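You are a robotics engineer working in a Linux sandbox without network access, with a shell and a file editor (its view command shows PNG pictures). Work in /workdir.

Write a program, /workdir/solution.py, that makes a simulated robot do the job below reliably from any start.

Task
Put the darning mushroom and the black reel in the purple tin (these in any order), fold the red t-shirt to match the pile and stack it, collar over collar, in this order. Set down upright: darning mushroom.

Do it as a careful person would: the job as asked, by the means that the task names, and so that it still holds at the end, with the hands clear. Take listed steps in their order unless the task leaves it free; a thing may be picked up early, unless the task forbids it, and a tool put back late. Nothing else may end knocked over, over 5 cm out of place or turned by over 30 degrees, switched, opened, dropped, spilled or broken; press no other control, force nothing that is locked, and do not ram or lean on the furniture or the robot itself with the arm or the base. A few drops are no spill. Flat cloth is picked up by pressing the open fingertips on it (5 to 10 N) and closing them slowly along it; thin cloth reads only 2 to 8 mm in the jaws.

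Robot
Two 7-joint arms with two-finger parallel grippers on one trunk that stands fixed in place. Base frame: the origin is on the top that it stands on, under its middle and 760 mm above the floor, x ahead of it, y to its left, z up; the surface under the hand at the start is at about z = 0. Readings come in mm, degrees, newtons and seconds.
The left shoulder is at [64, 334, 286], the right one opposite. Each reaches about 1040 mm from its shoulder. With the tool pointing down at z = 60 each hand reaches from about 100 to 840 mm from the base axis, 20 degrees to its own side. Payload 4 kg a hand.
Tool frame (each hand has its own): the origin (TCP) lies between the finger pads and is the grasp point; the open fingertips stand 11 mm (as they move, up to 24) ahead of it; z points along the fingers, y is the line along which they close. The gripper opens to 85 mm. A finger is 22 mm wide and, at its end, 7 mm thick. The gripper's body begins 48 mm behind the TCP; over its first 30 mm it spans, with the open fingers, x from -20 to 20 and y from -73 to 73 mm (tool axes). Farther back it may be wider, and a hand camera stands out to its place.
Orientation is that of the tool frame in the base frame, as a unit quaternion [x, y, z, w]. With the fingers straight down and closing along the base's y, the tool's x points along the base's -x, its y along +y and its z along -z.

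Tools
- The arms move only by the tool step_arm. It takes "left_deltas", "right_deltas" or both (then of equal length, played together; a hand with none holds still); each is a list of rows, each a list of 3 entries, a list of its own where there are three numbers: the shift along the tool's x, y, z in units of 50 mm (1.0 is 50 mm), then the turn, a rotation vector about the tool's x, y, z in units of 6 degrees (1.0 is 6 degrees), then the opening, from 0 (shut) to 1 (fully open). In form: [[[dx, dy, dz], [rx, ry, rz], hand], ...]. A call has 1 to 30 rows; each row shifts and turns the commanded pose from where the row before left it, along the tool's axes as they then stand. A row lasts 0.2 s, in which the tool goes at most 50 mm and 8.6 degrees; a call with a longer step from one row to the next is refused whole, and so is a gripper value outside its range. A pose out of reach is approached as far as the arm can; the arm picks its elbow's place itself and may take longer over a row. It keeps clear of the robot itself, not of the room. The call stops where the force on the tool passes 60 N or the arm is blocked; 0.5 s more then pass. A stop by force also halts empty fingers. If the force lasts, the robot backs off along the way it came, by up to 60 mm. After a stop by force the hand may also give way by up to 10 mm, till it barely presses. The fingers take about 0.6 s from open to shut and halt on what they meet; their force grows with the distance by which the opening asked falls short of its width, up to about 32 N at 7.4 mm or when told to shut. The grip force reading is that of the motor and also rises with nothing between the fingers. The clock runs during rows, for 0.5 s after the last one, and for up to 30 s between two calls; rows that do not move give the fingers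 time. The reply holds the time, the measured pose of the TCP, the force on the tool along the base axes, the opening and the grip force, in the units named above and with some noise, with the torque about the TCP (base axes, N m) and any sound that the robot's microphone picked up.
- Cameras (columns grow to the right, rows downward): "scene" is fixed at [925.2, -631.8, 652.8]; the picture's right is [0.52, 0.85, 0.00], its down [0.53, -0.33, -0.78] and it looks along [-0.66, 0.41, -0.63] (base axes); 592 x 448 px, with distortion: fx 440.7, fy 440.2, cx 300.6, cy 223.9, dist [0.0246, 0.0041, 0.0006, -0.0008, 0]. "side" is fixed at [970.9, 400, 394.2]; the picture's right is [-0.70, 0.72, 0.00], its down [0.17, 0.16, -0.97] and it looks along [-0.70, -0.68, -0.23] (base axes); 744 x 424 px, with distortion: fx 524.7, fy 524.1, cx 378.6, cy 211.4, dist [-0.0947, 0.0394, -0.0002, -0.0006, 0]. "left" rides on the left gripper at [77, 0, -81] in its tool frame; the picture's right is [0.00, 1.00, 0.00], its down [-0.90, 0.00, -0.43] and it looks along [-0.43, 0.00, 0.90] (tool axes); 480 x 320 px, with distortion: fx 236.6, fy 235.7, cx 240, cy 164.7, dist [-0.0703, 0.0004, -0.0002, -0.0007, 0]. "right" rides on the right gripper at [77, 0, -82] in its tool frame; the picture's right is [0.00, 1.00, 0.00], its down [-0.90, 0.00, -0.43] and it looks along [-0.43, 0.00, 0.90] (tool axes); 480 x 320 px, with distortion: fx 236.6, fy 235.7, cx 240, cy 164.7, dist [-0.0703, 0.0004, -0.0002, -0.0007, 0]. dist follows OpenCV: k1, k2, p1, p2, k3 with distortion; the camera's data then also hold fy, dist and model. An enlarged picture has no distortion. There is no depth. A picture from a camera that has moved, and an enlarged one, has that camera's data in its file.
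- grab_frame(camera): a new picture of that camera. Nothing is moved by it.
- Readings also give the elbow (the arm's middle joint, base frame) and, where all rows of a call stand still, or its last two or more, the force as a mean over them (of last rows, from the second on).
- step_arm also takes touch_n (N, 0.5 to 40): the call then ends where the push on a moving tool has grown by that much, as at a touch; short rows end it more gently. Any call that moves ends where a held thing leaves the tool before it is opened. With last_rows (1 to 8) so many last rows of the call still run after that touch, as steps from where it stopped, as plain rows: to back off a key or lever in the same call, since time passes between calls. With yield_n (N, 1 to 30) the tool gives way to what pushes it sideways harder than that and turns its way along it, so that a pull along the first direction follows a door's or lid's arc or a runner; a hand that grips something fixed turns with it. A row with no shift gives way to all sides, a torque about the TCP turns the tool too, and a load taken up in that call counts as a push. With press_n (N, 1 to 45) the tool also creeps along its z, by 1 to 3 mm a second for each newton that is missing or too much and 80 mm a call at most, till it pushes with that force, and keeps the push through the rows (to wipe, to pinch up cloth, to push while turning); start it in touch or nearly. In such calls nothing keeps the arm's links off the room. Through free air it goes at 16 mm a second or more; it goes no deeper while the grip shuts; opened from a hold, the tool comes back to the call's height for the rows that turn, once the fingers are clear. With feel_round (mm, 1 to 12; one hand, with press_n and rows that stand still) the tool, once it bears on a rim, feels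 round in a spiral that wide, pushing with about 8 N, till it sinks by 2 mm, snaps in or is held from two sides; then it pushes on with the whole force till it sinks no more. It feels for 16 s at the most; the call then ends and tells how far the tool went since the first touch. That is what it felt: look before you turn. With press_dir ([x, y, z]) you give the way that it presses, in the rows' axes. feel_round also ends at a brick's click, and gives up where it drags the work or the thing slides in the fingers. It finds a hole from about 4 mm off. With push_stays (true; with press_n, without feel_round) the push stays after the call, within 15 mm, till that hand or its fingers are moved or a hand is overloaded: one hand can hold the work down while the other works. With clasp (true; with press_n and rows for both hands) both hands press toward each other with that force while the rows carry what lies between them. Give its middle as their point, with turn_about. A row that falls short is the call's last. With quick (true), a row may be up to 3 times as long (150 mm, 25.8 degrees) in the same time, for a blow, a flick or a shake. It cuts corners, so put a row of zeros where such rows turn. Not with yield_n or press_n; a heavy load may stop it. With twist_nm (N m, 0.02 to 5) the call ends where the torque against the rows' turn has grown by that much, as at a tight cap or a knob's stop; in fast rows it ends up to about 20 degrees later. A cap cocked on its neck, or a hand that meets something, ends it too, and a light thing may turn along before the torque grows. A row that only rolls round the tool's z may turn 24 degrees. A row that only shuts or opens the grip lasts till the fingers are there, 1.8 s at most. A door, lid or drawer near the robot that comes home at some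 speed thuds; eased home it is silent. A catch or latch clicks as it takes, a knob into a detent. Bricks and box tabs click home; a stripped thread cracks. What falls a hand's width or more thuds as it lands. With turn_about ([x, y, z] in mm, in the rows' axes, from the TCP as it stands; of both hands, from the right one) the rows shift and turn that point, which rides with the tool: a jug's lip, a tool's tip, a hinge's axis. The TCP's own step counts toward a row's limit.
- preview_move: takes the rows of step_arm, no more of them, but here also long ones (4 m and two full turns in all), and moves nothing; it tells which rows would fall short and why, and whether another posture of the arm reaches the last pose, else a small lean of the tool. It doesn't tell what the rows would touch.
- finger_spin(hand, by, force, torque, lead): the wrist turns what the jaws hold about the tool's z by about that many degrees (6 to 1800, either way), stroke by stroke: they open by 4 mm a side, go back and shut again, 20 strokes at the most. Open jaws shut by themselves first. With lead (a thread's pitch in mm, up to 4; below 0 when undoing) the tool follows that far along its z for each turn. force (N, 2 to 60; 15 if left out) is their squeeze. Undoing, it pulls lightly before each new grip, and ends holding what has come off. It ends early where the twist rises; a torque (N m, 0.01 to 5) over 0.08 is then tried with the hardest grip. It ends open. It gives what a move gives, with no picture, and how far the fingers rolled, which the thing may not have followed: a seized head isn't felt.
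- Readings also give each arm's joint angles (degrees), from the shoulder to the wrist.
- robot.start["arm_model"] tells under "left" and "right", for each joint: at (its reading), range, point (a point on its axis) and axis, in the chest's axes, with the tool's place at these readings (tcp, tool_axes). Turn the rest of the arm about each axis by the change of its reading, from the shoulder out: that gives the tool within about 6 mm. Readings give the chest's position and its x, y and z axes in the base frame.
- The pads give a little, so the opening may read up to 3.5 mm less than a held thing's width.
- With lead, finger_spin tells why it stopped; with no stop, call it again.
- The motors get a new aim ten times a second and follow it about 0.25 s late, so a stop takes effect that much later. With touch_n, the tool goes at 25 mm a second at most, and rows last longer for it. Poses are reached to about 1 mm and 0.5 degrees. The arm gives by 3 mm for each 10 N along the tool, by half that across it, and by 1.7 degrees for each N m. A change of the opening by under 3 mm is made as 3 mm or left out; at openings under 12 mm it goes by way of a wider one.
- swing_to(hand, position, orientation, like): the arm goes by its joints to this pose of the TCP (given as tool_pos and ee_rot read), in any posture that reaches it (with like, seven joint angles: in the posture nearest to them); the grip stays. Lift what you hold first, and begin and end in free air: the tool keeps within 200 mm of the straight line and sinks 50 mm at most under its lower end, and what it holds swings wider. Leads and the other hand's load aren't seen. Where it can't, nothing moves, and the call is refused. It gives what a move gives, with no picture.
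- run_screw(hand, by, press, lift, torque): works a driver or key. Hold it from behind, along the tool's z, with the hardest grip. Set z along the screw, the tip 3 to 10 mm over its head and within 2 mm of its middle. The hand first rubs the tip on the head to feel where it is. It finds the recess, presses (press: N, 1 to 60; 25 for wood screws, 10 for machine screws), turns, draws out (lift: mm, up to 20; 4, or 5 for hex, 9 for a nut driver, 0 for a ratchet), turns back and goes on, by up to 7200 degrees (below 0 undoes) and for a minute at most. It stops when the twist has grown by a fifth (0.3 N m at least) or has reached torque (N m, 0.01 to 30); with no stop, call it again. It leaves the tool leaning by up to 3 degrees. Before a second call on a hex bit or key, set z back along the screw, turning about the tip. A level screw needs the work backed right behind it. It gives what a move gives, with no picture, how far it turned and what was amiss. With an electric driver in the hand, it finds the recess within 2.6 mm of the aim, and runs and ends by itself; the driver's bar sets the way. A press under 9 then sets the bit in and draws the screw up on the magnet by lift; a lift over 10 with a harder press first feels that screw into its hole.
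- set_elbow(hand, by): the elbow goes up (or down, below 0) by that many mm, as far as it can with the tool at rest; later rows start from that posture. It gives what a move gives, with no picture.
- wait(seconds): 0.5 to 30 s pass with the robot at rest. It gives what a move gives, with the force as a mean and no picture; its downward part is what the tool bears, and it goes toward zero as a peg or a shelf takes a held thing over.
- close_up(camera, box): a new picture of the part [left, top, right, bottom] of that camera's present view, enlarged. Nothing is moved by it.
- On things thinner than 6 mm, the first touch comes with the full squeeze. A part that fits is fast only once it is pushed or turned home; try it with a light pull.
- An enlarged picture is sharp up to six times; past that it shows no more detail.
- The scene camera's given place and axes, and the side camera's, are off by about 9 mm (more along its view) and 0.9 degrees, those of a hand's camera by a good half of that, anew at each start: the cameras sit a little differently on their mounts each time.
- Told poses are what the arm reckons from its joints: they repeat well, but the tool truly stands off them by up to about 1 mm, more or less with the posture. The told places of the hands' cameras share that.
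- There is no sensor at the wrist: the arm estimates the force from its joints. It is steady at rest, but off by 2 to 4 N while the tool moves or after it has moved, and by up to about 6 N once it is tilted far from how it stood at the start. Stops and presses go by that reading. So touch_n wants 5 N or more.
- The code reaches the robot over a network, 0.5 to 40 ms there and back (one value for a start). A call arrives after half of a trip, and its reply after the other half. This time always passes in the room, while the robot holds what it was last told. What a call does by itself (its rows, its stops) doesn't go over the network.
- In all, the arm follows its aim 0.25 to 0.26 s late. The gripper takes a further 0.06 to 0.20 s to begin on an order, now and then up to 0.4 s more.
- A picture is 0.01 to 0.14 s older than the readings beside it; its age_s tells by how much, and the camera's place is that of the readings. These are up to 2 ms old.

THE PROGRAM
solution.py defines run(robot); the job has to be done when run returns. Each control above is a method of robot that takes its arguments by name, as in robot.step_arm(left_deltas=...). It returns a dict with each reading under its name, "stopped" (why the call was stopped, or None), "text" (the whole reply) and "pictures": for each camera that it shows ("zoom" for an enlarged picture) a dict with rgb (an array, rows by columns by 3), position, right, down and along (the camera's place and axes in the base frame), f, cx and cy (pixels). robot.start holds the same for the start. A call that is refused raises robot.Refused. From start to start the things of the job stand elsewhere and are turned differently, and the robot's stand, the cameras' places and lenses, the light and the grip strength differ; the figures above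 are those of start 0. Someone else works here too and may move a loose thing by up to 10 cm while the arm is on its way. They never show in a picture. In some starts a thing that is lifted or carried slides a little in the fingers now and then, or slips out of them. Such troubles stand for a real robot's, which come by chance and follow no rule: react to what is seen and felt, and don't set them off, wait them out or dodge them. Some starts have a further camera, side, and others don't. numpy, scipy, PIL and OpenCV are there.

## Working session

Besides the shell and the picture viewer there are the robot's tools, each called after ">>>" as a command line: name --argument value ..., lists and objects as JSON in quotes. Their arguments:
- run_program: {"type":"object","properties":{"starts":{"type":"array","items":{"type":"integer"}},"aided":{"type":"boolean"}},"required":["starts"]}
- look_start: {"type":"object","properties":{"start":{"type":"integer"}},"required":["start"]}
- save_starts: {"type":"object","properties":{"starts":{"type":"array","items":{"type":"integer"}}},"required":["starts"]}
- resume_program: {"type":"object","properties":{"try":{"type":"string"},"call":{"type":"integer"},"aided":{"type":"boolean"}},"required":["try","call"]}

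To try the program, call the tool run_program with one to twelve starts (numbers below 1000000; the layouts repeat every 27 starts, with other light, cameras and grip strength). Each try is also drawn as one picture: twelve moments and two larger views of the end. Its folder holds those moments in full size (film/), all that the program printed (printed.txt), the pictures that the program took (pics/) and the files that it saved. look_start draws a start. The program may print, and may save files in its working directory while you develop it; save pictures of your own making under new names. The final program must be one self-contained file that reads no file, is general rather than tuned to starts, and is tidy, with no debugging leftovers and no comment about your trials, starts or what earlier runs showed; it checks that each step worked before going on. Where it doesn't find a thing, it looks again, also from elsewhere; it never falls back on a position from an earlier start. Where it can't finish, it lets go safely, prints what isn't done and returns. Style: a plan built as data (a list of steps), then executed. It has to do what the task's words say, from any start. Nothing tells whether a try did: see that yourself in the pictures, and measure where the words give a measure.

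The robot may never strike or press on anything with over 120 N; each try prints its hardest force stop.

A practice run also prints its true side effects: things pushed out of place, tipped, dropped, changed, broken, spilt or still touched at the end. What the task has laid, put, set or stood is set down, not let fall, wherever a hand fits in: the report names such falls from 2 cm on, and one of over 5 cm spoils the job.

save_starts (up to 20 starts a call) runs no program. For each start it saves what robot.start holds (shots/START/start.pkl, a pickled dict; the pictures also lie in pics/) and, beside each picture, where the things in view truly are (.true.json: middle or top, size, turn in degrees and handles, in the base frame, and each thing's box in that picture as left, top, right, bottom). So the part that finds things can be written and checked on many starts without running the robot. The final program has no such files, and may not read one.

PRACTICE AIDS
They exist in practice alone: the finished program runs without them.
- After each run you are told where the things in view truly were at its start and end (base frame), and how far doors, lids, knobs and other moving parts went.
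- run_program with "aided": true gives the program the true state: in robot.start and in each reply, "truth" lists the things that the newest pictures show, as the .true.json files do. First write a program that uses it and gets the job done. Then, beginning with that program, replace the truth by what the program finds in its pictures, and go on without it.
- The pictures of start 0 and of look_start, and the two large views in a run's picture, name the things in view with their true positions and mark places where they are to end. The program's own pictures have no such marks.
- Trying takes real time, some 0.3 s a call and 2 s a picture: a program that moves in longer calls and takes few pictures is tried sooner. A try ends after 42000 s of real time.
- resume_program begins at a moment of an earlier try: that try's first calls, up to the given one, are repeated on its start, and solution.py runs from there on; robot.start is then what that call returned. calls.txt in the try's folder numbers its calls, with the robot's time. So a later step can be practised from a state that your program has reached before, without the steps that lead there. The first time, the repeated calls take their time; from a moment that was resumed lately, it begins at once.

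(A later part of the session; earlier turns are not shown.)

```bash
cd /workdir; wc -l src/*; cat build.sh; cat src/a_base* src/b_arms*
```

```text
   117 src/a_base.py
   365 src/b_arms.py
   270 src/c_sight.py
   150 src/d_shirt.py
   229 src/e_tin.py
    69 src/f_desk.py
   303 src/g_cloth.py
   262 src/h_spread.py
   160 src/i_fold.py
    76 src/j_job.py
  2001 total
#!/bin/sh
# usage: build.sh [extra dev files]; with no argument builds the plain program
cd /workdir; cat src/*.py "$@" > solution.py
"""Put the darning mushroom and the black reel in the purple tin, then fold the red t-shirt onto the pile.

Lengths are in mm and angles in degrees, in the robot's base frame. A hand's pose is the vector
(x, y, z, yaw, tilt_x, tilt_y, opening): the place of its shut fingertips, the heading of its camera
side, and the lean of its fingers from straight down.
"""
import itertools
import re
from contextlib import suppress
from dataclasses import dataclass, replace

import cv2
import numpy as np
from scipy import ndimage, optimize
from scipy.spatial.transform import Rotation

HANDS = ("left", "right")
YAW, TILT, GAP = 3, slice(4, 6), 6
OPEN = 85.0


class Trouble(Exception):
    """A step did not go as planned."""


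class Shortfall(Trouble):
    """An arm did not get to where it was sent."""


class Untidy(Trouble):
    """The shirt does not lie as a step needs it or should have left it."""


# ---------------------------------------------------------------- geometry

def wrap(angle, period=360):
    return (angle + period / 2) % period - period / 2


def norm(v):
    return np.linalg.norm(v, axis=-1)


def unit(v):
    v = np.asarray(v, float)
    return v / np.maximum(norm(v), 1e-9)[..., None]


def dot(a, b):
    return np.sum(a * b, axis=-1)


def heading(v):
    return np.degrees(np.arctan2(v[..., 1], v[..., 0]))


def toward(angle):
    return np.stack([np.cos(np.radians(angle)), np.sin(np.radians(angle))], -1)


def left_of(v):
    return np.stack([-v[..., 1], v[..., 0]], -1)


def over(value, scale):
    """A penalty that is zero up to 0 and reaches one at the scale."""
    return (np.maximum(value, 0) / scale) ** 2


@dataclass
class Frame:
    """A place and a direction on the table; origin and axis may also be arrays of many."""
    origin: np.ndarray
    axis: np.ndarray

    def at(self, along, across=0.0):
        return self.origin + along * self.axis + across * left_of(self.axis)

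    def turned(self, vector):
        return vector[0] * self.axis + vector[1] * left_of(self.axis)

    def local(self, points):
        offset = points - self.origin
        return np.stack([dot(offset, self.axis), dot(offset, left_of(self.axis))], -1)


class Sheet:
    """A square raster on a level plane, with rows along x and columns along y."""

    def __init__(self, centre, half, step):
        self.corner, self.step = np.asarray(centre[:2], float) - half, step
        ticks = np.arange(0, 2 * half + step, step)
        self.points = self.corner + np.stack(np.meshgrid(ticks, ticks, indexing="ij"), -1)

    def read(self, image, points):
        index = np.rint((points - self.corner) / self.step).astype(int).clip(0, len(image) - 1)
        return image[index[..., 0], index[..., 1]]

    def fill(self, polygon):
        image = np.zeros(self.points.shape[:2], np.uint8)
        corners = (np.asarray(polygon) - self.corner)[:, ::-1] / self.step
        return cv2.fillPoly(image, [np.rint(corners * 16).astype(np.int32)], 1, shift=4) > 0

    def distance(self, mask):
        """Distance from the mask, negative inside it."""
        def depth(m):
            return cv2.distanceTransform(m.astype(np.uint8), cv2.DIST_L2, 5).clip(0, 1e4)
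        return (depth(~mask) - depth(mask) + np.where(mask, 0.5, -0.5)) * self.step

    def outline(self, mask):
        contours = cv2.findContours(mask.astype(np.uint8), cv2.RETR_EXTERNAL, cv2.CHAIN_APPROX_NONE)[0]
        return self.corner + self.step * max(contours, key=len)[:, 0, ::-1]

    def area(self, mask):
        return mask.sum() * self.step ** 2


# ---------------------------------------------------------------- the arms

UPPER_ARM, FOREARM, WRIST_TO_TCP, FINGERTIP = 421.0, 314.0, 310.0, 24.0
HAND_BALLS = np.array([
    (0, 0, 5, 16), (0, 0, -28, 26), (0, 42, -60, 28), (0, -42, -60, 28), (0, 0, -100, 42), (80, 0, -92, 25),
    (-50, 0, -112, 20), (56, 26, -152, 26), (56, -26, -152, 26), (0, 0, -155, 46), (0, 0, -210, 46),
    (0, 0, -260, 50), (0, 0, -310, 58)], float)
FOREARM_BALLS = np.array([(0.22, 52), (0.48, 58), (0.74, 68), (1.0, 80)])
UPPER_BALLS = np.array([(0.0, 60), (0.27, 60), (0.52, 66), (0.76, 72)])
RADII = np.r_[HAND_BALLS[:, 3], FOREARM_BALLS[:, 1], UPPER_BALLS[:, 1]]
TILT_CHANGES = np.array([t for t in itertools.product(np.arange(-77.0, 78, 7), repeat=2) if np.hypot(*t) < 80])
FEASIBLE, TRANSIT_HEIGHT, CLUTTER_HEIGHT = 6.0, 180.0, 70.0


def other_hand(hand):
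    return HANDS[hand == "left"]


def tool_axes(yaw, tilts):
    tilts = np.atleast_2d(tilts)
    lean = Rotation.from_rotvec(np.c_[tilts[:, 1], -tilts[:, 0], np.zeros(len(tilts))], degrees=True)
    c, s = toward(yaw)
    return lean.as_matrix() @ np.array([[c, s, 0], [s, -c, 0], [0, 0, -1]])


def axes_of(pose):
    return tool_axes(pose[YAW], pose[TILT])[0]


def tcp_of(pose):
    return pose[:3] - FINGERTIP * axes_of(pose)[:, 2]


def finger_length(gap):
    """How far the fingertips stand ahead of the TCP at this opening."""
    return FINGERTIP - 57 * (1 - np.sqrt(1 - ((gap / 2 - 5) / 57) ** 2))


def moved(pose, by=(0.0, 0.0), up=0.0, gap=None):
    return np.r_[pose[:2] + by, pose[2] + up, pose[3:6], pose[GAP] if gap is None else gap]


@dataclass
class Aim:
    """Where a hand has to be; the planner picks a tilt near the liked one, out of `tilts` if these are given."""
    point: np.ndarray
    yaw: float
    gap: float = 0.0
    liked: tuple = (0.0, 0.0)
    tilts: np.ndarray = None
    extra: np.ndarray = 0.0

    def pose(self, tilts, index):
        return np.r_[self.point if self.point.ndim == 1 else self.point[index], self.yaw, tilts[index], self.gap]


class Planner:
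    """Rates and chooses hand poses by the reach of the arms and by the room around them."""

    def __init__(self, start):
        self.shoulder = {}
        for hand in HANDS:
            joints = np.array(start["arm_model"][hand]["point"]) + start["chest position"]
            self.shoulder[hand] = np.r_[joints[0, :2], joints[1, 2]]
        self.columns = [(s[:2], 50.0, s[2] + 50) for s in self.shoulder.values()]
        self.columns += [(np.zeros(2), 60.0, 135.0), (np.zeros(2), 25.0, 1500.0)]
        self.heights = lambda points: CLUTTER_HEIGHT
        self.radii, self.levels = np.arange(10.0, 1300, 10), np.arange(0.0, 601, 50)
        radial = np.c_[np.arange(-45.0, 71, 5), np.zeros(24)]
        spots = np.stack(np.meshgrid(self.radii, [0.0], self.levels, indexing="ij"), -1)[:, 0, :, None]
        strain = self.posture(np.r_[0, 0, self.shoulder["left"][2]], spots, tool_axes(0, radial), 0)[0]
        self.reach_table = (strain + (radial[:, 0] / 50) ** 2).min(-1)

    @staticmethod
    def posture(shoulder, point, axes, yaw):
        """Strain, elbow and wrist of an arm that holds its elbow up."""
        fingers = axes[..., 2]
        wrist = point - (FINGERTIP + WRIST_TO_TCP) * fingers
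        span = wrist - shoulder
        length, radius = norm(span), norm(span[..., :2])
        out = unit(span * [1, 1, 0])
        reach = length.clip(120, UPPER_ARM + FOREARM - 1)
        rise = np.arctan2(span[..., 2], radius) + np.arccos(
            (UPPER_ARM ** 2 + reach ** 2 - FOREARM ** 2) / (2 * UPPER_ARM * reach))
        elbow = shoulder + UPPER_ARM * (np.cos(rise)[..., None] * out + np.sin(rise)[..., None] * [0, 0, 1])
        forearm = unit(wrist - elbow)
        hinge = unit(np.cross(forearm, fingers))
        bend = np.degrees(np.arccos(dot(forearm, fingers).clip(-1, 1)))
        swing = np.degrees(np.arccos(dot(hinge, np.cross([0, 0, 1], out)).clip(-1, 1)))
        roll = np.degrees(np.arctan2(dot(axes[..., 0], hinge), dot(axes[..., 0], np.cross(fingers, hinge))))
        turn = yaw - heading(span)
        roll = np.abs(turn + wrap(roll - turn))
        strain = (over(length - 680, 22) + over(length - 716, 4) + over(305 - length, 25) + over(200 - radius, 80)
                  + over(bend - 100, 8) + over(30 - bend, 12) + over(swing - 50, 25) + over(roll - 140, 13))
        return strain, elbow, wrist

    def joints(self, hand, pose):
        """Rough joint angles of the posture in which the planner expects an arm to hold this pose."""
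        shoulder, axes, sign = self.shoulder[hand], axes_of(pose), -1 if hand == "left" else 1
        _, elbow, wrist = self.posture(shoulder, pose[:3], axes, pose[YAW])
        links = unit([(0, 0, 1), elbow - shoulder, wrist - elbow, axes[:, 2]])
        lift, elbow_bend, wrist_bend = np.degrees(np.arccos(dot(links[1:], links[:-1])))
        plane, lift = heading(wrist - shoulder), lift * np.sign((elbow - shoulder)[:2] @ (wrist - shoulder)[:2])
        return [sign * plane, lift, 0, elbow_bend, 0, wrist_bend, sign * np.clip(pose[YAW] - plane, -170, 170)]

    def reach(self, hand, points, z):
        """A quick rating of many places for one hand, whose arm has to pass the pole and the other arm's foot."""
        shoulder, column = self.shoulder[hand][:2], self.reach_table[:, np.abs(self.levels - z).argmin()]
        span = points - shoulder
        nearest = shoulder + span * (dot(-shoulder, span) / dot(span, span)).clip(0, 1)[..., None]
        return (np.interp(norm(span), self.radii, column) + over(125 - norm(nearest), 25)
                + over(260 - norm(points - self.shoulder[other_hand(hand)][:2]), 50))

    def reach_of_either(self, points):
        return np.minimum(*(self.reach(hand, points, 0) for hand in HANDS))

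    def reach_of_both(self, left, right, z=0):
        """A quick rating of many pairs of places, which also keeps the arms from crossing."""
        from_left, from_right = (unit((left + right) / 2 - self.shoulder[hand][:2]) for hand in HANDS)
        crossing = np.abs(wrap(heading(left - right) - heading(from_right - from_left)))
        return self.reach("left", left, z) + self.reach("right", right, z) + over(crossing - 35, 28)

    def bearing(self, hand, point):
        return heading(np.asarray(point)[:2] - self.shoulder[hand][:2])

    def options(self, hand, aim):
        """Tilts for an aim, with the balls that make up the arm and the cost of each."""
        tilts = aim.liked + TILT_CHANGES if aim.tilts is None else np.atleast_2d(aim.tilts)
        axes, shoulder = tool_axes(aim.yaw, tilts), self.shoulder[hand]
        cost, elbow, wrist = self.posture(shoulder, aim.point, axes, aim.yaw)
        balls = np.concatenate([
            aim.point[..., None, :] + (HAND_BALLS[:, :3] - [0, 0, FINGERTIP]) @ axes.transpose(0, 2, 1),
            wrist[:, None] + FOREARM_BALLS[:, :1] * (elbow - wrist)[:, None],
            shoulder + UPPER_BALLS[:, :1] * (elbow - shoulder)[:, None]], 1)
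        for centre, radius, top in self.columns:
            part = slice(-len(UPPER_BALLS) if np.allclose(centre, shoulder[:2]) else None)
            room = np.hypot((norm(balls[:, part, :2] - centre) - radius).clip(0), (balls[:, part, 2] - top).clip(0))
            cost = cost + over(30 - (room - RADII[part]).min(1), 10)
        part = slice(2, len(HAND_BALLS) + 2)
        cost = cost + over(10 - (balls[:, part, 2] - RADII[part] - self.heights(balls[:, part, :2])).min(1), 6)
        return tilts, balls, cost + aim.extra + (norm(tilts - aim.liked) / 50) ** 2 + over(norm(tilts) - 78, 3)

    @staticmethod
    def clash(balls, others, margin=42):
        squares = dot(balls, balls)[..., None] + dot(others, others) - 2 * balls @ others.T
        room = np.sqrt(squares.clip(0)) - RADII[:, None] - RADII
        return over(margin - room.min((1, 2)), margin / 3.2)

    def balls(self, hand, pose):
        return self.options(hand, Aim(pose[:3], pose[YAW], tilts=pose[TILT]))[1][0]

    def fit(self, aims, standing=None):
        """Poses for the aimed hands and their cost, with any other hand standing where it is."""
        options = {hand: self.options(hand, aim) for hand, aim in aims.items()}
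        pick = {hand: option[2].argmin() for hand, option in options.items()}
        balls = {hand: self.balls(hand, pose) for hand, pose in (standing or {}).items() if hand not in aims}
        balls.update({hand: options[hand][1][pick[hand]] for hand in aims})
        clash = self.clash(balls["left"][None], balls["right"])[0] if len(balls) == 2 else 0.0
        for weight in (0.03, 0.2, 1.0) if clash > 0.05 else ():
            for hand, (_, shapes, cost) in options.items():
                clashes = self.clash(shapes, balls[other_hand(hand)])
                pick[hand] = (cost + weight * clashes).argmin()
                balls[hand], clash = shapes[pick[hand]], clashes[pick[hand]]
        poses = {hand: aim.pose(options[hand][0], pick[hand]) for hand, aim in aims.items()}
        return poses, clash + sum(options[hand][2][pick[hand]] for hand in aims)

    def raised(self, hand, pose):
        """The pose lifted into free air."""
        if pose[2] >= TRANSIT_HEIGHT:
            return pose
        return self.fit({hand: Aim(np.r_[pose[:2], TRANSIT_HEIGHT], pose[YAW], pose[GAP], pose[TILT])})[0][hand]

    def ease(self, start, waypoints):
        """The way with poses put in whose tilts keep the arms in reach and apart."""
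        way = []
        for end in waypoints:
            change = {hand: pose - start[hand] for hand, pose in end.items()}
            count = 2 + int(max(max(norm(d[:3]) / 110, abs(d[YAW]) / 45) for d in change.values()))
            for share in np.arange(1, count) / count:
                midway = {hand: start[hand] + share * d for hand, d in change.items()}
                way.append(self.fit({h: Aim(p[:3], p[YAW], p[GAP], p[TILT]) for h, p in midway.items()}, start)[0])
            way.append(end)
            start = {**start, **end}
        return way

    def rests(self, hand, gap):
        """Raised poses ahead of a hand's own shoulder."""
        return [self.fit({hand: Aim(np.r_[self.shoulder[hand][:2] + radius * toward(angle), 420], angle, gap)})[0][hand]
                for angle in np.arange(-45.0, 46, 15) for radius in (380, 500)]

    def aside(self, hand, pose, others, sight=None):
        """The nearest pose that keeps a hand from the other arm's poses and from a camera's lines of sight."""
        poses = [self.raised(hand, pose)] + self.rests(hand, pose[GAP])
        balls = np.array([self.balls(hand, rest) for rest in poses])
        cost = norm(np.array(poses)[:, :3] - pose[:3]) / 500
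        cost += 4 * np.max([self.clash(balls, self.balls(other_hand(hand), other), 80) for other in others], 0)
        if sight is not None:
            room = norm(balls[:, :, None] - sight) - RADII[:, None]
            cost += over(35 - room.min((1, 2)), 20)
        return poses[cost.argmin()]

    def routes(self, start, goal):
        """Lists of (hand, pose) that take the hands to the goal one at a time, those with most room first."""
        def crowding(legs):
            poses, worst = dict(start), 0.0
            for hand, pose in legs:
                other = self.balls(other_hand(hand), poses[other_hand(hand)])
                sweep = np.array([self.balls(hand, midway) for midway in np.linspace(poses[hand], pose, 6)[1:]])
                worst, poses[hand] = max(worst, self.clash(sweep, other).max()), pose
            return worst + 2 * len(legs)

        routes = [[(hand, goal[hand]) for hand in order] for order in itertools.permutations(goal)]
        for hand in goal:
            other = other_hand(hand)
            rests = self.rests(other, start[other][GAP])
            rest = self.aside(other, rests[len(rests) // 2], [start[hand], goal[hand]])
            routes.append([(other, rest), (hand, goal[hand]), (other, goal.get(other, start[other]))])
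        return sorted(routes, key=crowding)


class Arms:
    """Moves the hands through poses and tells when they do not get there."""

    def __init__(self, robot, planner):
        self.robot, self.planner, self.reply = robot, planner, robot.start
        self.pose = {}
        self.accept_measured()

    def measured(self, hand, near_yaw=None):
        axes = Rotation.from_quat(self.reply[hand + "_ee_rot"]).as_matrix()
        point = self.reply[hand + "_tool_pos"] + FINGERTIP * axes[:, 2]
        tilt = unit(axes[:2, 2]) * np.degrees(np.arccos(np.clip(-axes[2, 2], -1, 1)))
        yaw = -heading(axes[:, 0] @ tool_axes(0, tilt)[0])
        near_yaw = self.planner.bearing(hand, point) if near_yaw is None else near_yaw
        return np.r_[point, near_yaw + wrap(yaw - near_yaw), tilt, self.gap(hand)]

    def accept_measured(self):
        for hand in HANDS:
            old = self.pose.get(hand)
            pose = self.measured(hand, None if old is None else old[YAW])
            self.pose[hand] = pose if old is None else moved(pose, gap=old[GAP])

    def gap(self, hand):
        return float(self.reply[hand + "_finger_gap"])

    def force(self, hand):
        return np.array(self.reply[hand + "_ft_force"], float)

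    def now(self, hand):
        return moved(self.measured(hand, self.pose[hand][YAW]), gap=self.pose[hand][GAP])

    def commanded(self, hand):
        """The pose last sent, or the measured one if the hand is farther off than its load explains."""
        shift, turn = self.row(self.pose[hand], self.now(hand))
        astray = max(norm(shift), 1.5 * norm(turn)) > 2.5 + 0.4 * norm(self.force(hand))
        return self.now(hand) if astray else self.pose[hand]

    @staticmethod
    def row(before, after):
        axes = axes_of(before)
        return ((tcp_of(after) - tcp_of(before)) @ axes,
                Rotation.from_matrix(axes.T @ axes_of(after)).as_rotvec(degrees=True))

    def travel(self, goal, later=(), sight=None):
        """Goes through free air; a hand with no goal makes room for this and the later poses of the other."""
        if len(goal) == 1:
            (hand, pose), = goal.items()
            idle = other_hand(hand)
            rest = self.planner.aside(idle, self.pose[idle], [pose] + [poses[hand] for poses in later], sight)
            goal = goal if np.allclose(rest, self.pose[idle]) else {**goal, idle: rest}
        low = {hand: self.planner.raised(hand, self.pose[hand]) for hand in HANDS if self.pose[hand][2] < 140}
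        if low:
            with suppress(Shortfall):
                self.move(low)
        for legs in self.planner.routes(self.pose, {hand: self.planner.raised(hand, goal[hand]) for hand in goal}):
            if all(self.swing(hand, pose) or self.slide(hand, pose) for hand, pose in legs):
                break
        else:
            raise Shortfall("there is no free way for the arms")
        if not all(np.allclose(pose, self.pose[hand]) for hand, pose in goal.items()):
            self.move(goal)

    def swing(self, hand, pose):
        """Takes a hand to a pose by its joints; tells whether the arm found a way."""
        try:
            self.reply = self.robot.swing_to(
                hand=hand, position=tcp_of(pose).tolist(), like=list(map(float, self.planner.joints(hand, pose))),
                orientation=Rotation.from_matrix(axes_of(pose)).as_quat().tolist())
        except self.robot.Refused:
            return False
        self.pose[hand] = moved(pose, gap=self.pose[hand][GAP])
        if self.reply["stopped"]:
            self.accept_measured()
            raise Trouble(self.reply["stopped"])
        return True

    def slide(self, hand, pose):
        """Takes a hand to a pose in a straight line, if nothing of the robot is in the way; tells whether it did."""
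        way = self.planner.ease(self.pose, [{hand: pose}])
        return self.can_follow(way) and self.move(*way)

    def can_follow(self, waypoints):
        """Whether the arms, as they now stand, would get through these waypoints with a slight shortfall at most."""
        track = [waypoints[k] for k in np.unique(np.linspace(0, len(waypoints) - 1, 30).round().astype(int))]
        try:
            text = self.robot.preview_move(**self.deltas(track, limited=False))["text"]
        except self.robot.Refused:
            return True
        shortfalls = re.findall(r"row ([\d, ]+)\(.*?short by ([\d.]+) mm and ([\d.]+) degrees", text)
        return all(rows.count(",") < 3 and float(mm) < 12 and float(degrees) < 10 for rows, mm, degrees in shortfalls)

    def carry(self, waypoints, step=40.0):
        self.move(*self.planner.ease(self.pose, waypoints), step=step)

    def come_down(self, poses):
        """Lowers the hands slowly to these poses, or till they bear on something."""
        if not self.move(poses, step=5, touch_n=10) and len(poses) > 1:
            for hand in [hand for hand in poses if self.force(hand)[2] < 6]:
                self.move({hand: poses[hand]}, step=5, touch_n=10)

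    def shift(self, hands, by=(0.0, 0.0), up=0.0, gap=None, **options):
        return self.move({hand: moved(self.pose[hand], by, up, gap) for hand in hands}, **options)

    def rows(self, start, end, step, least):
        """Poses from start to end, so close together that each is one row."""
        count = least
        while True:
            leg = [{h: start[h] + (end[h] - start[h]) * k / count for h in start} for k in range(count + 1)]
            steps = [self.row(a[h], b[h]) for a, b in zip(leg, leg[1:]) for h in start]
            excess = max(max(norm(shift) / step, norm(turn) / 8.2) for shift, turn in steps)
            if excess <= 1:
                return leg[1:]
            count = max(count + 1, int(count * excess))

    def move(self, *waypoints, step=46.0, rows=1, **options):
        """Runs through waypoints ({hand: pose}); returns False if a touch that was asked for ended it."""
        hands = [hand for hand in HANDS if any(hand in waypoint for waypoint in waypoints)]
        track = [{hand: self.pose[hand] for hand in hands}]
        for waypoint in waypoints:
            track += self.rows(track[-1], {**track[-1], **waypoint}, step, rows)
        for part in np.array_split(np.array(track[1:]), -(-(len(track) - 1) // 30)):
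            self.reply = self.robot.step_arm(**self.deltas(part), **options)
            self.pose.update(part[-1])
            if self.reply["stopped"]:
                self.accept_measured()
                if "touch_n" in options:
                    return False
                raise Trouble(self.reply["stopped"])
            if max(norm(self.now(hand)[:3] - self.pose[hand][:3]) for hand in hands) > 25:
                self.accept_measured()
                raise Shortfall("a hand did not reach its pose")
        return True

    def deltas(self, track, limited=True):
        """The rows of a call that leads through these poses."""
        deltas = {}
        for hand in track[0]:
            poses = [self.commanded(hand)] + [poses[hand] for poses in track]
            deltas[hand + "_deltas"] = [
                [list(shift / max(50.0, limited * norm(shift) * 1.004)),
                 list(turn / max(6.0, limited * norm(turn) / 1.425)), float(np.clip(after[GAP] / OPEN, 0, 1))]
                for (shift, turn), after in zip(map(self.row, poses, poses[1:]), poses[1:])]
        return deltas
```

```bash
cd /workdir; cat src/g_cloth*
```

```text
# ---------------------------------------------------------------- handling cloth

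INSET, LAYER, HELD_GAP, PINCH_HOVER, IN_TURN = 24.0, 2.5, 0.5, 70.0, 2.5
LEANS = np.arange(-54.0, 55, 6)


@dataclass
class Hold:
    """A pinch at an edge: the inner finger comes down on the spot and the outer one sweeps the edge up to it."""
    spot: np.ndarray
    inward: np.ndarray
    layers: int = 2
    ground: float = 0.0
    leeway: float = 35.0
    inset: float = INSET
    least_gap: float = HELD_GAP

    @property
    def gap(self):
        return self.inset + 16

    def variants(self):
        """The hold itself and turned about its spot, each with a cost."""
        return [(2.0 * abs(way), replace(self, inward=toward(heading(self.inward) + way * self.leeway)))
                for way in (0, 1, -1)]

    def aim(self, yaw):
        extra, side, lean = LAYER * (self.layers - 2), left_of(self.inward), np.radians(LEANS)
        tilts = LEANS[:, None] * side + np.degrees(np.arcsin(extra / self.gap)) * self.inward
        height = (self.ground - 0.5 + extra / 2 + 10 * np.abs(np.sin(lean))
                  - (FINGERTIP - finger_length(self.gap)) * np.cos(lean))
        place = self.spot - self.gap / 2 * self.inward + (10 * np.cos(lean) * (5 * lean).clip(-1, 1))[:, None] * side
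        return Aim(np.c_[place, height], yaw, self.gap, tilts=tilts)

    def closing(self, pose, share):
        """The pose part way through shutting on the inner finger, with the outer one kept down on the ground."""
        rise = (FINGERTIP - finger_length(self.gap)) * share ** 2 + (0.5 - 0.15 * LAYER * (self.layers - 2)) * share
        return moved(pose, share * (self.gap / 2 - 2) * self.inward, rise, (1 - share) * self.gap)


def landing_aim(point, yaw):
    """An aim for letting go, with no finger lower than the point and little lean along the closing line."""
    ahead, sideways = (grid.ravel()[:, None] for grid in np.meshgrid(LEANS, np.arange(-24.0, 25, 8)))
    rise = 10 * np.abs(np.sin(np.radians(ahead))) + 15 * np.abs(np.sin(np.radians(sideways)))
    return Aim(point + rise * [0, 0, 1], yaw, tilts=ahead * toward(yaw) + sideways * toward(yaw + 90),
               extra=(sideways[:, 0] / 12) ** 2)


@dataclass
class Move:
    """Pinch, carry along a course of ({hand: point}, turn), and let go with a stroke that lays the edge flat."""
    holds: dict
    course: list
    stroke: np.ndarray
    outcome: np.ndarray = None
    span: float = 0.0
    cost: float = 0.0
    relay: object = None
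    yaws: dict = None
    pinches: list = None
    path: list = None

    def key(self):
        return id(self.course), tuple(self.yaws.values())


def laying_profile(depth, run_up):
    """Places along and above the ground through which cloth of that depth is lowered so that it trails."""
    return ((depth + 75 + run_up, depth + 36), (depth - 25 + 0.9 * run_up, depth - 20),
            (0.6 * depth + 0.2 * run_up, 0.6 * depth), (50, 48), (0, 10))


def laying_course(holds, span, frame, side, depth, run_up, level=0.0):
    """Lifts the cloth till it hangs, and lowers it while moving, so that it trails along the frame's axis."""
    spots, profile = {hand: hold.spot for hand, hold in holds.items()}, laying_profile(depth, run_up)
    across = {hand: side * span / 2 * (1 if hand == "left" else -1) for hand in holds}
    if len(holds) == 2:
        turn = wrap(heading(side * left_of(frame.axis)) - heading(spots["left"] - spots["right"]))
    else:
        turn = wrap(heading(frame.axis) - heading(*(hold.inward for hold in holds.values())))
    course = [({hand: np.r_[frame.at(along, across[hand]), level + height] for hand in holds}, turn)
              for along, height in profile]
    middle, top = np.mean(list(spots.values()), 0), frame.at(profile[0][0])
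    lift = Frame(middle + 0.3 * (top - middle), toward(heading(side * left_of(frame.axis)) - 0.7 * turn))
    height = depth + level + 30 if level else 0.85 * depth
    return [({hand: np.r_[lift.at(side * across[hand]), height] for hand in holds}, 0.3 * turn)] + course


def folding_course(holds, landings):
    """Arcs over which the held edges turn over to their landing points."""
    course = []
    for angle in np.radians([35, 70, 110, 145, 180]):
        share, points = (1 - np.cos(angle)) / 2, {}
        for hand, hold in holds.items():
            start = np.r_[hold.spot, 4]
            way = landings[hand] - start
            points[hand] = start + share * way + [0, 0, (6 + 0.35 * norm(way)) * np.sin(angle)]
        course.append((points, 0.0))
    return course


def hovering(hands, poses, up=PINCH_HOVER):
    """The poses with these hands raised."""
    return {hand: moved(pose, up=up * (hand in hands)) for hand, pose in poses.items()}


class ClothHands:
    """Plans and makes moves with cloth in one hand or both."""

    def __init__(self, eyes):
        self.eyes, self.arms, self.planner = eyes, eyes.arms, eyes.planner
        self.thicknesses, self.missed, self.moves_made = [], [], 0

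    def grips(self, hand, hold):
        """The best few ways for a hand to take this hold, with its camera on either side.

        Each is its whole cost, the part of it that is due to turning the hold, the hold and the yaw.
        """
        grips, bearing = [], self.planner.bearing(hand, hold.spot)
        for side in (90, -90):
            options = []
            for cost, variant in hold.variants():
                yaw = bearing + wrap(heading(variant.inward) + side - bearing)
                options.append((cost + self.planner.fit({hand: variant.aim(yaw)})[1], cost, variant, yaw))
            grips += sorted(options, key=lambda option: option[0])[:2]
        grips.sort(key=lambda grip: grip[0])
        return [grip for grip in grips if grip[0] < grips[0][0] + 4 * FEASIBLE]

    def stage(self, points, yaws, stroke=None):
        """Poses for one stage of a course, with the hands turned to these yaws as far as they can, and the cost."""
        aims, twist = {}, 0.0
        for hand, point in points.items():
            bearing = self.planner.bearing(hand, point)
            yaw = np.clip(yaws[hand], bearing - 130, bearing + 130)
            twist += ((yaw - yaws[hand]) / 25) ** 2 * (len(points) - 0.97)
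            aims[hand] = Aim(point, yaw)
            if stroke is not None:
                before, after = (landing_aim(point + share * np.r_[stroke, 0], yaw) for share in (0, 1))
                costs = [self.planner.options(hand, aim)[2] for aim in (before, after)]
                aims[hand] = replace(before, extra=before.extra + (costs[1] - costs[0]).clip(0))
        poses, cost = self.planner.fit(aims)
        return poses, cost + twist

    def trace(self, move, bound=np.inf):
        """Poses along a move's course and their worst cost; gives up once that passes the bound."""
        path, worst = [], 0.0
        for points, turn in reversed(move.course):
            if worst < bound:
                yaws = {hand: yaw + turn for hand, yaw in move.yaws.items()}
                poses, cost = self.stage(points, yaws, None if path else move.stroke)
                path, worst = [poses] + path, max(worst, cost)
        return path, worst

    def pinches(self, holds, yaws):
        """The cost and the list of (hands, poses) for taking the holds at once or, where it is tight, in turn."""
        aims = {hand: hold.aim(yaws[hand]) for hand, hold in holds.items()}
        poses, cost = self.planner.fit(aims)
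        options = [(cost, [(list(holds), poses)])]
        for order in itertools.permutations(holds, 2) if cost > IN_TURN + 1 else ():
            fits = []
            for hand, height in zip(order, (PINCH_HOVER + 20, 26)):
                idle = other_hand(hand)
                leaning = Aim(np.r_[holds[idle].spot, holds[idle].ground + height], yaws[idle],
                              holds[idle].gap * (idle == order[1]))
                fits.append(self.planner.fit({hand: aims[hand], idle: leaning}))
            options.append((IN_TURN + fits[0][1] + fits[1][1], [([hand], fit[0]) for hand, fit in zip(order, fits)]))
        return min(options, key=lambda option: option[0])

    def plan(self, move, bound, barred):
        """The move with the cheapest hand poses filled in, or None if it costs more than the bound."""
        best = None
        base = move.cost + 8 * sum(norm(hold.spot - spot) < 30 for hold in move.holds.values() for spot in self.missed)
        for grips in itertools.product(*(self.grips(hand, hold) for hand, hold in move.holds.items())):
            alone, turning, holds, yaws = (dict(zip(move.holds, values)) for values in zip(*grips))
            option = replace(move, holds=holds, yaws=yaws)
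            if base + sum(alone.values()) < bound and option.key() not in barred:
                cost, option.pinches = self.pinches(holds, yaws)
                cost += base + sum(turning.values())
                option.path, worst = self.trace(option, bound - cost)
                if cost + worst < bound:
                    bound = option.cost = cost + worst
                    best = option
        return best

    def choose(self, moves, limit=3 * FEASIBLE, barred=()):
        """The cheapest of these moves, or None if all of them cost more than the limit."""
        best = None
        for move in sorted(moves, key=lambda move: move.cost):
            bound = best.cost if best else limit
            if move.cost < bound:
                best = self.plan(move, bound, barred) or best
        return best

    def get_ready(self, move):
        """Brings the hands over the holds; tells whether the arms can make the whole move from there."""
        way = [poses for hands, pinch in move.pinches for poses in (hovering(hands, pinch), pinch)] + move.path
        try:
            self.arms.travel(way[0], way[1:])
        except Shortfall:
            return False
        return self.arms.can_follow(way[1:2] + self.planner.ease({**self.arms.pose, **way[1]}, way[2:]))

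    def make(self, moves, cloth, limit):
        """Makes the cheapest of these moves that the arms can follow, and gives it; None if there is none."""
        moves, barred = list(moves), []
        while len(barred) < 5:
            move = self.choose(moves, limit, barred)
            if move is None:
                break
            if self.get_ready(move):
                self.perform(move, cloth)
                return move
            barred.append(move.key())
        return None

    def correction(self, hand, hold, cloth):
        """How far the edge lies from where it was seen before, by a close look from the hovering hand."""
        sheet = Sheet(hold.spot, 100, 1.0)
        rgb, seen = self.eyes.view(hand).from_above(sheet, hold.ground + min(2 * hold.layers, 6))
        red = opened(is_red(rgb), 1)
        nearest = ndimage.distance_transform_edt(~seen, return_distances=False, return_indices=True)
        distance = sheet.distance(red[tuple(nearest)])
        edge = cloth.outline[norm(cloth.outline - (hold.spot - hold.inset * hold.inward)) < 38]
        shifts = np.array(list(itertools.product(np.arange(-24.0, 25), repeat=2)))
        misfit = np.abs(sheet.read(distance, edge + shifts[:, None])).clip(0, 10).mean(1) if len(edge) else 0
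        shift = shifts[(misfit + 0.08 * norm(shifts)).argmin()]
        if sheet.read(distance, hold.spot + shift) > 2 or np.min(misfit) > 8.5:
            raise Trouble("the cloth is not where it was seen")
        return shift

    def check_holds(self, hands):
        if any(self.arms.gap(hand) < HELD_GAP for hand in hands):
            raise Trouble("the cloth is not in the fingers")

    def pinch(self, holds, poses, cloth):
        """Presses the open fingertips on the cloth and closes them along it; a hand with too little tries again."""
        arms = self.arms
        poses = {hand: moved(poses[hand], self.correction(hand, hold, cloth)) for hand, hold in holds.items()}
        arms.move(hovering(poses, poses, 55), hovering(poses, poses, 38))
        for least_force in (6, 11, 16):
            arms.come_down(poses)
            forces = {hand: arms.force(hand)[2] for hand in poses}
            pressed = {hand: moved(arms.pose[hand], up=0.3 * (force - np.clip(force, least_force, least_force + 6)))
                       for hand, force in forces.items()}
            arms.move(*({hand: holds[hand].closing(pose, share) for hand, pose in pressed.items()}
                        for share in np.linspace(0, 1, 7)))
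            poses = {hand: moved(pose, 5 * holds[hand].inward) for hand, pose in poses.items()
                     if arms.gap(hand) < holds[hand].least_gap}
            if not poses:
                return
            arms.shift(poses, gap=18)
            arms.move(hovering(poses, poses, 12), rows=2)
        self.missed += [holds[hand].spot for hand in poses]
        raise Trouble("the cloth does not come into the fingers")

    def stretch(self, span):
        """Raises the two holds and draws them apart to this span, or till the cloth is taut; gives the span."""
        arms = self.arms
        height = max(pose[2] for pose in arms.pose.values()) + 80
        arms.carry([self.planner.fit({hand: Aim(np.r_[pose[:2], height], pose[YAW], liked=pose[TILT])
                                      for hand, pose in arms.pose.items()})[0]])
        line = arms.pose["left"][:2] - arms.pose["right"][:2]
        if span < norm(line) + 6:
            return norm(line)
        widening = unit(line) * (span - norm(line)) / 2
        slack = arms.move(self.planner.fit({
            hand: Aim(pose[:3] + np.r_[widening * way, 0], pose[YAW], liked=pose[TILT])
            for (hand, pose), way in zip(arms.pose.items(), (1, -1))})[0], step=5, touch_n=5)
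        self.check_holds(HANDS)
        return norm(arms.pose["left"][:2] - arms.pose["right"][:2]) - (0 if slack else 10)

    def narrowed(self, move, span):
        """The path for a held line of another length, with the change shared as suits the arms best."""
        options = []
        for share in (0.5, 0.0, 1.0):
            course = []
            for points, turn in move.course:
                change = unit(points["right"] - points["left"]) * (move.span - span)
                course.append(({"left": points["left"] + share * change,
                                "right": points["right"] - (1 - share) * change}, turn))
            path, cost = self.trace(replace(move, course=course))
            options.append((cost + abs(share - 0.5) * abs(move.span - span) / 20, path))
        return min(options, key=lambda option: option[0])[1]

    def perform(self, move, cloth):
        for index, (hands, poses) in enumerate(move.pinches):
            if index:
                self.arms.carry([hovering(hands, poses)])
            self.pinch({hand: move.holds[hand] for hand in hands}, poses, cloth)
        self.thicknesses, self.missed = [self.arms.gap(hand) for hand in move.holds], []
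        self.moves_made += 1
        self.arms.carry(self.narrowed(move, self.stretch(move.span)) if move.span else move.path)
        self.check_holds(move.holds)
        self.let_go(move.holds, move.stroke)

    def let_go(self, hands, stroke):
        """Opens the jaws, tips the standing edge over with one finger and presses it down."""
        steps = ((0, 0, 18), (0, 0, 30), (0, 1, 30), (0.1, 4, 30), (0.4, 6, 30), (0.72, 2, 30), (0.95, -5, 30),
                 (1, -9, 30), (1, -9, 30), (1, 20, 30), (1, 66, 30))
        self.arms.move(*({hand: moved(self.arms.pose[hand], share * stroke, up, gap) for hand in hands}
                         for share, up, gap in steps))
```

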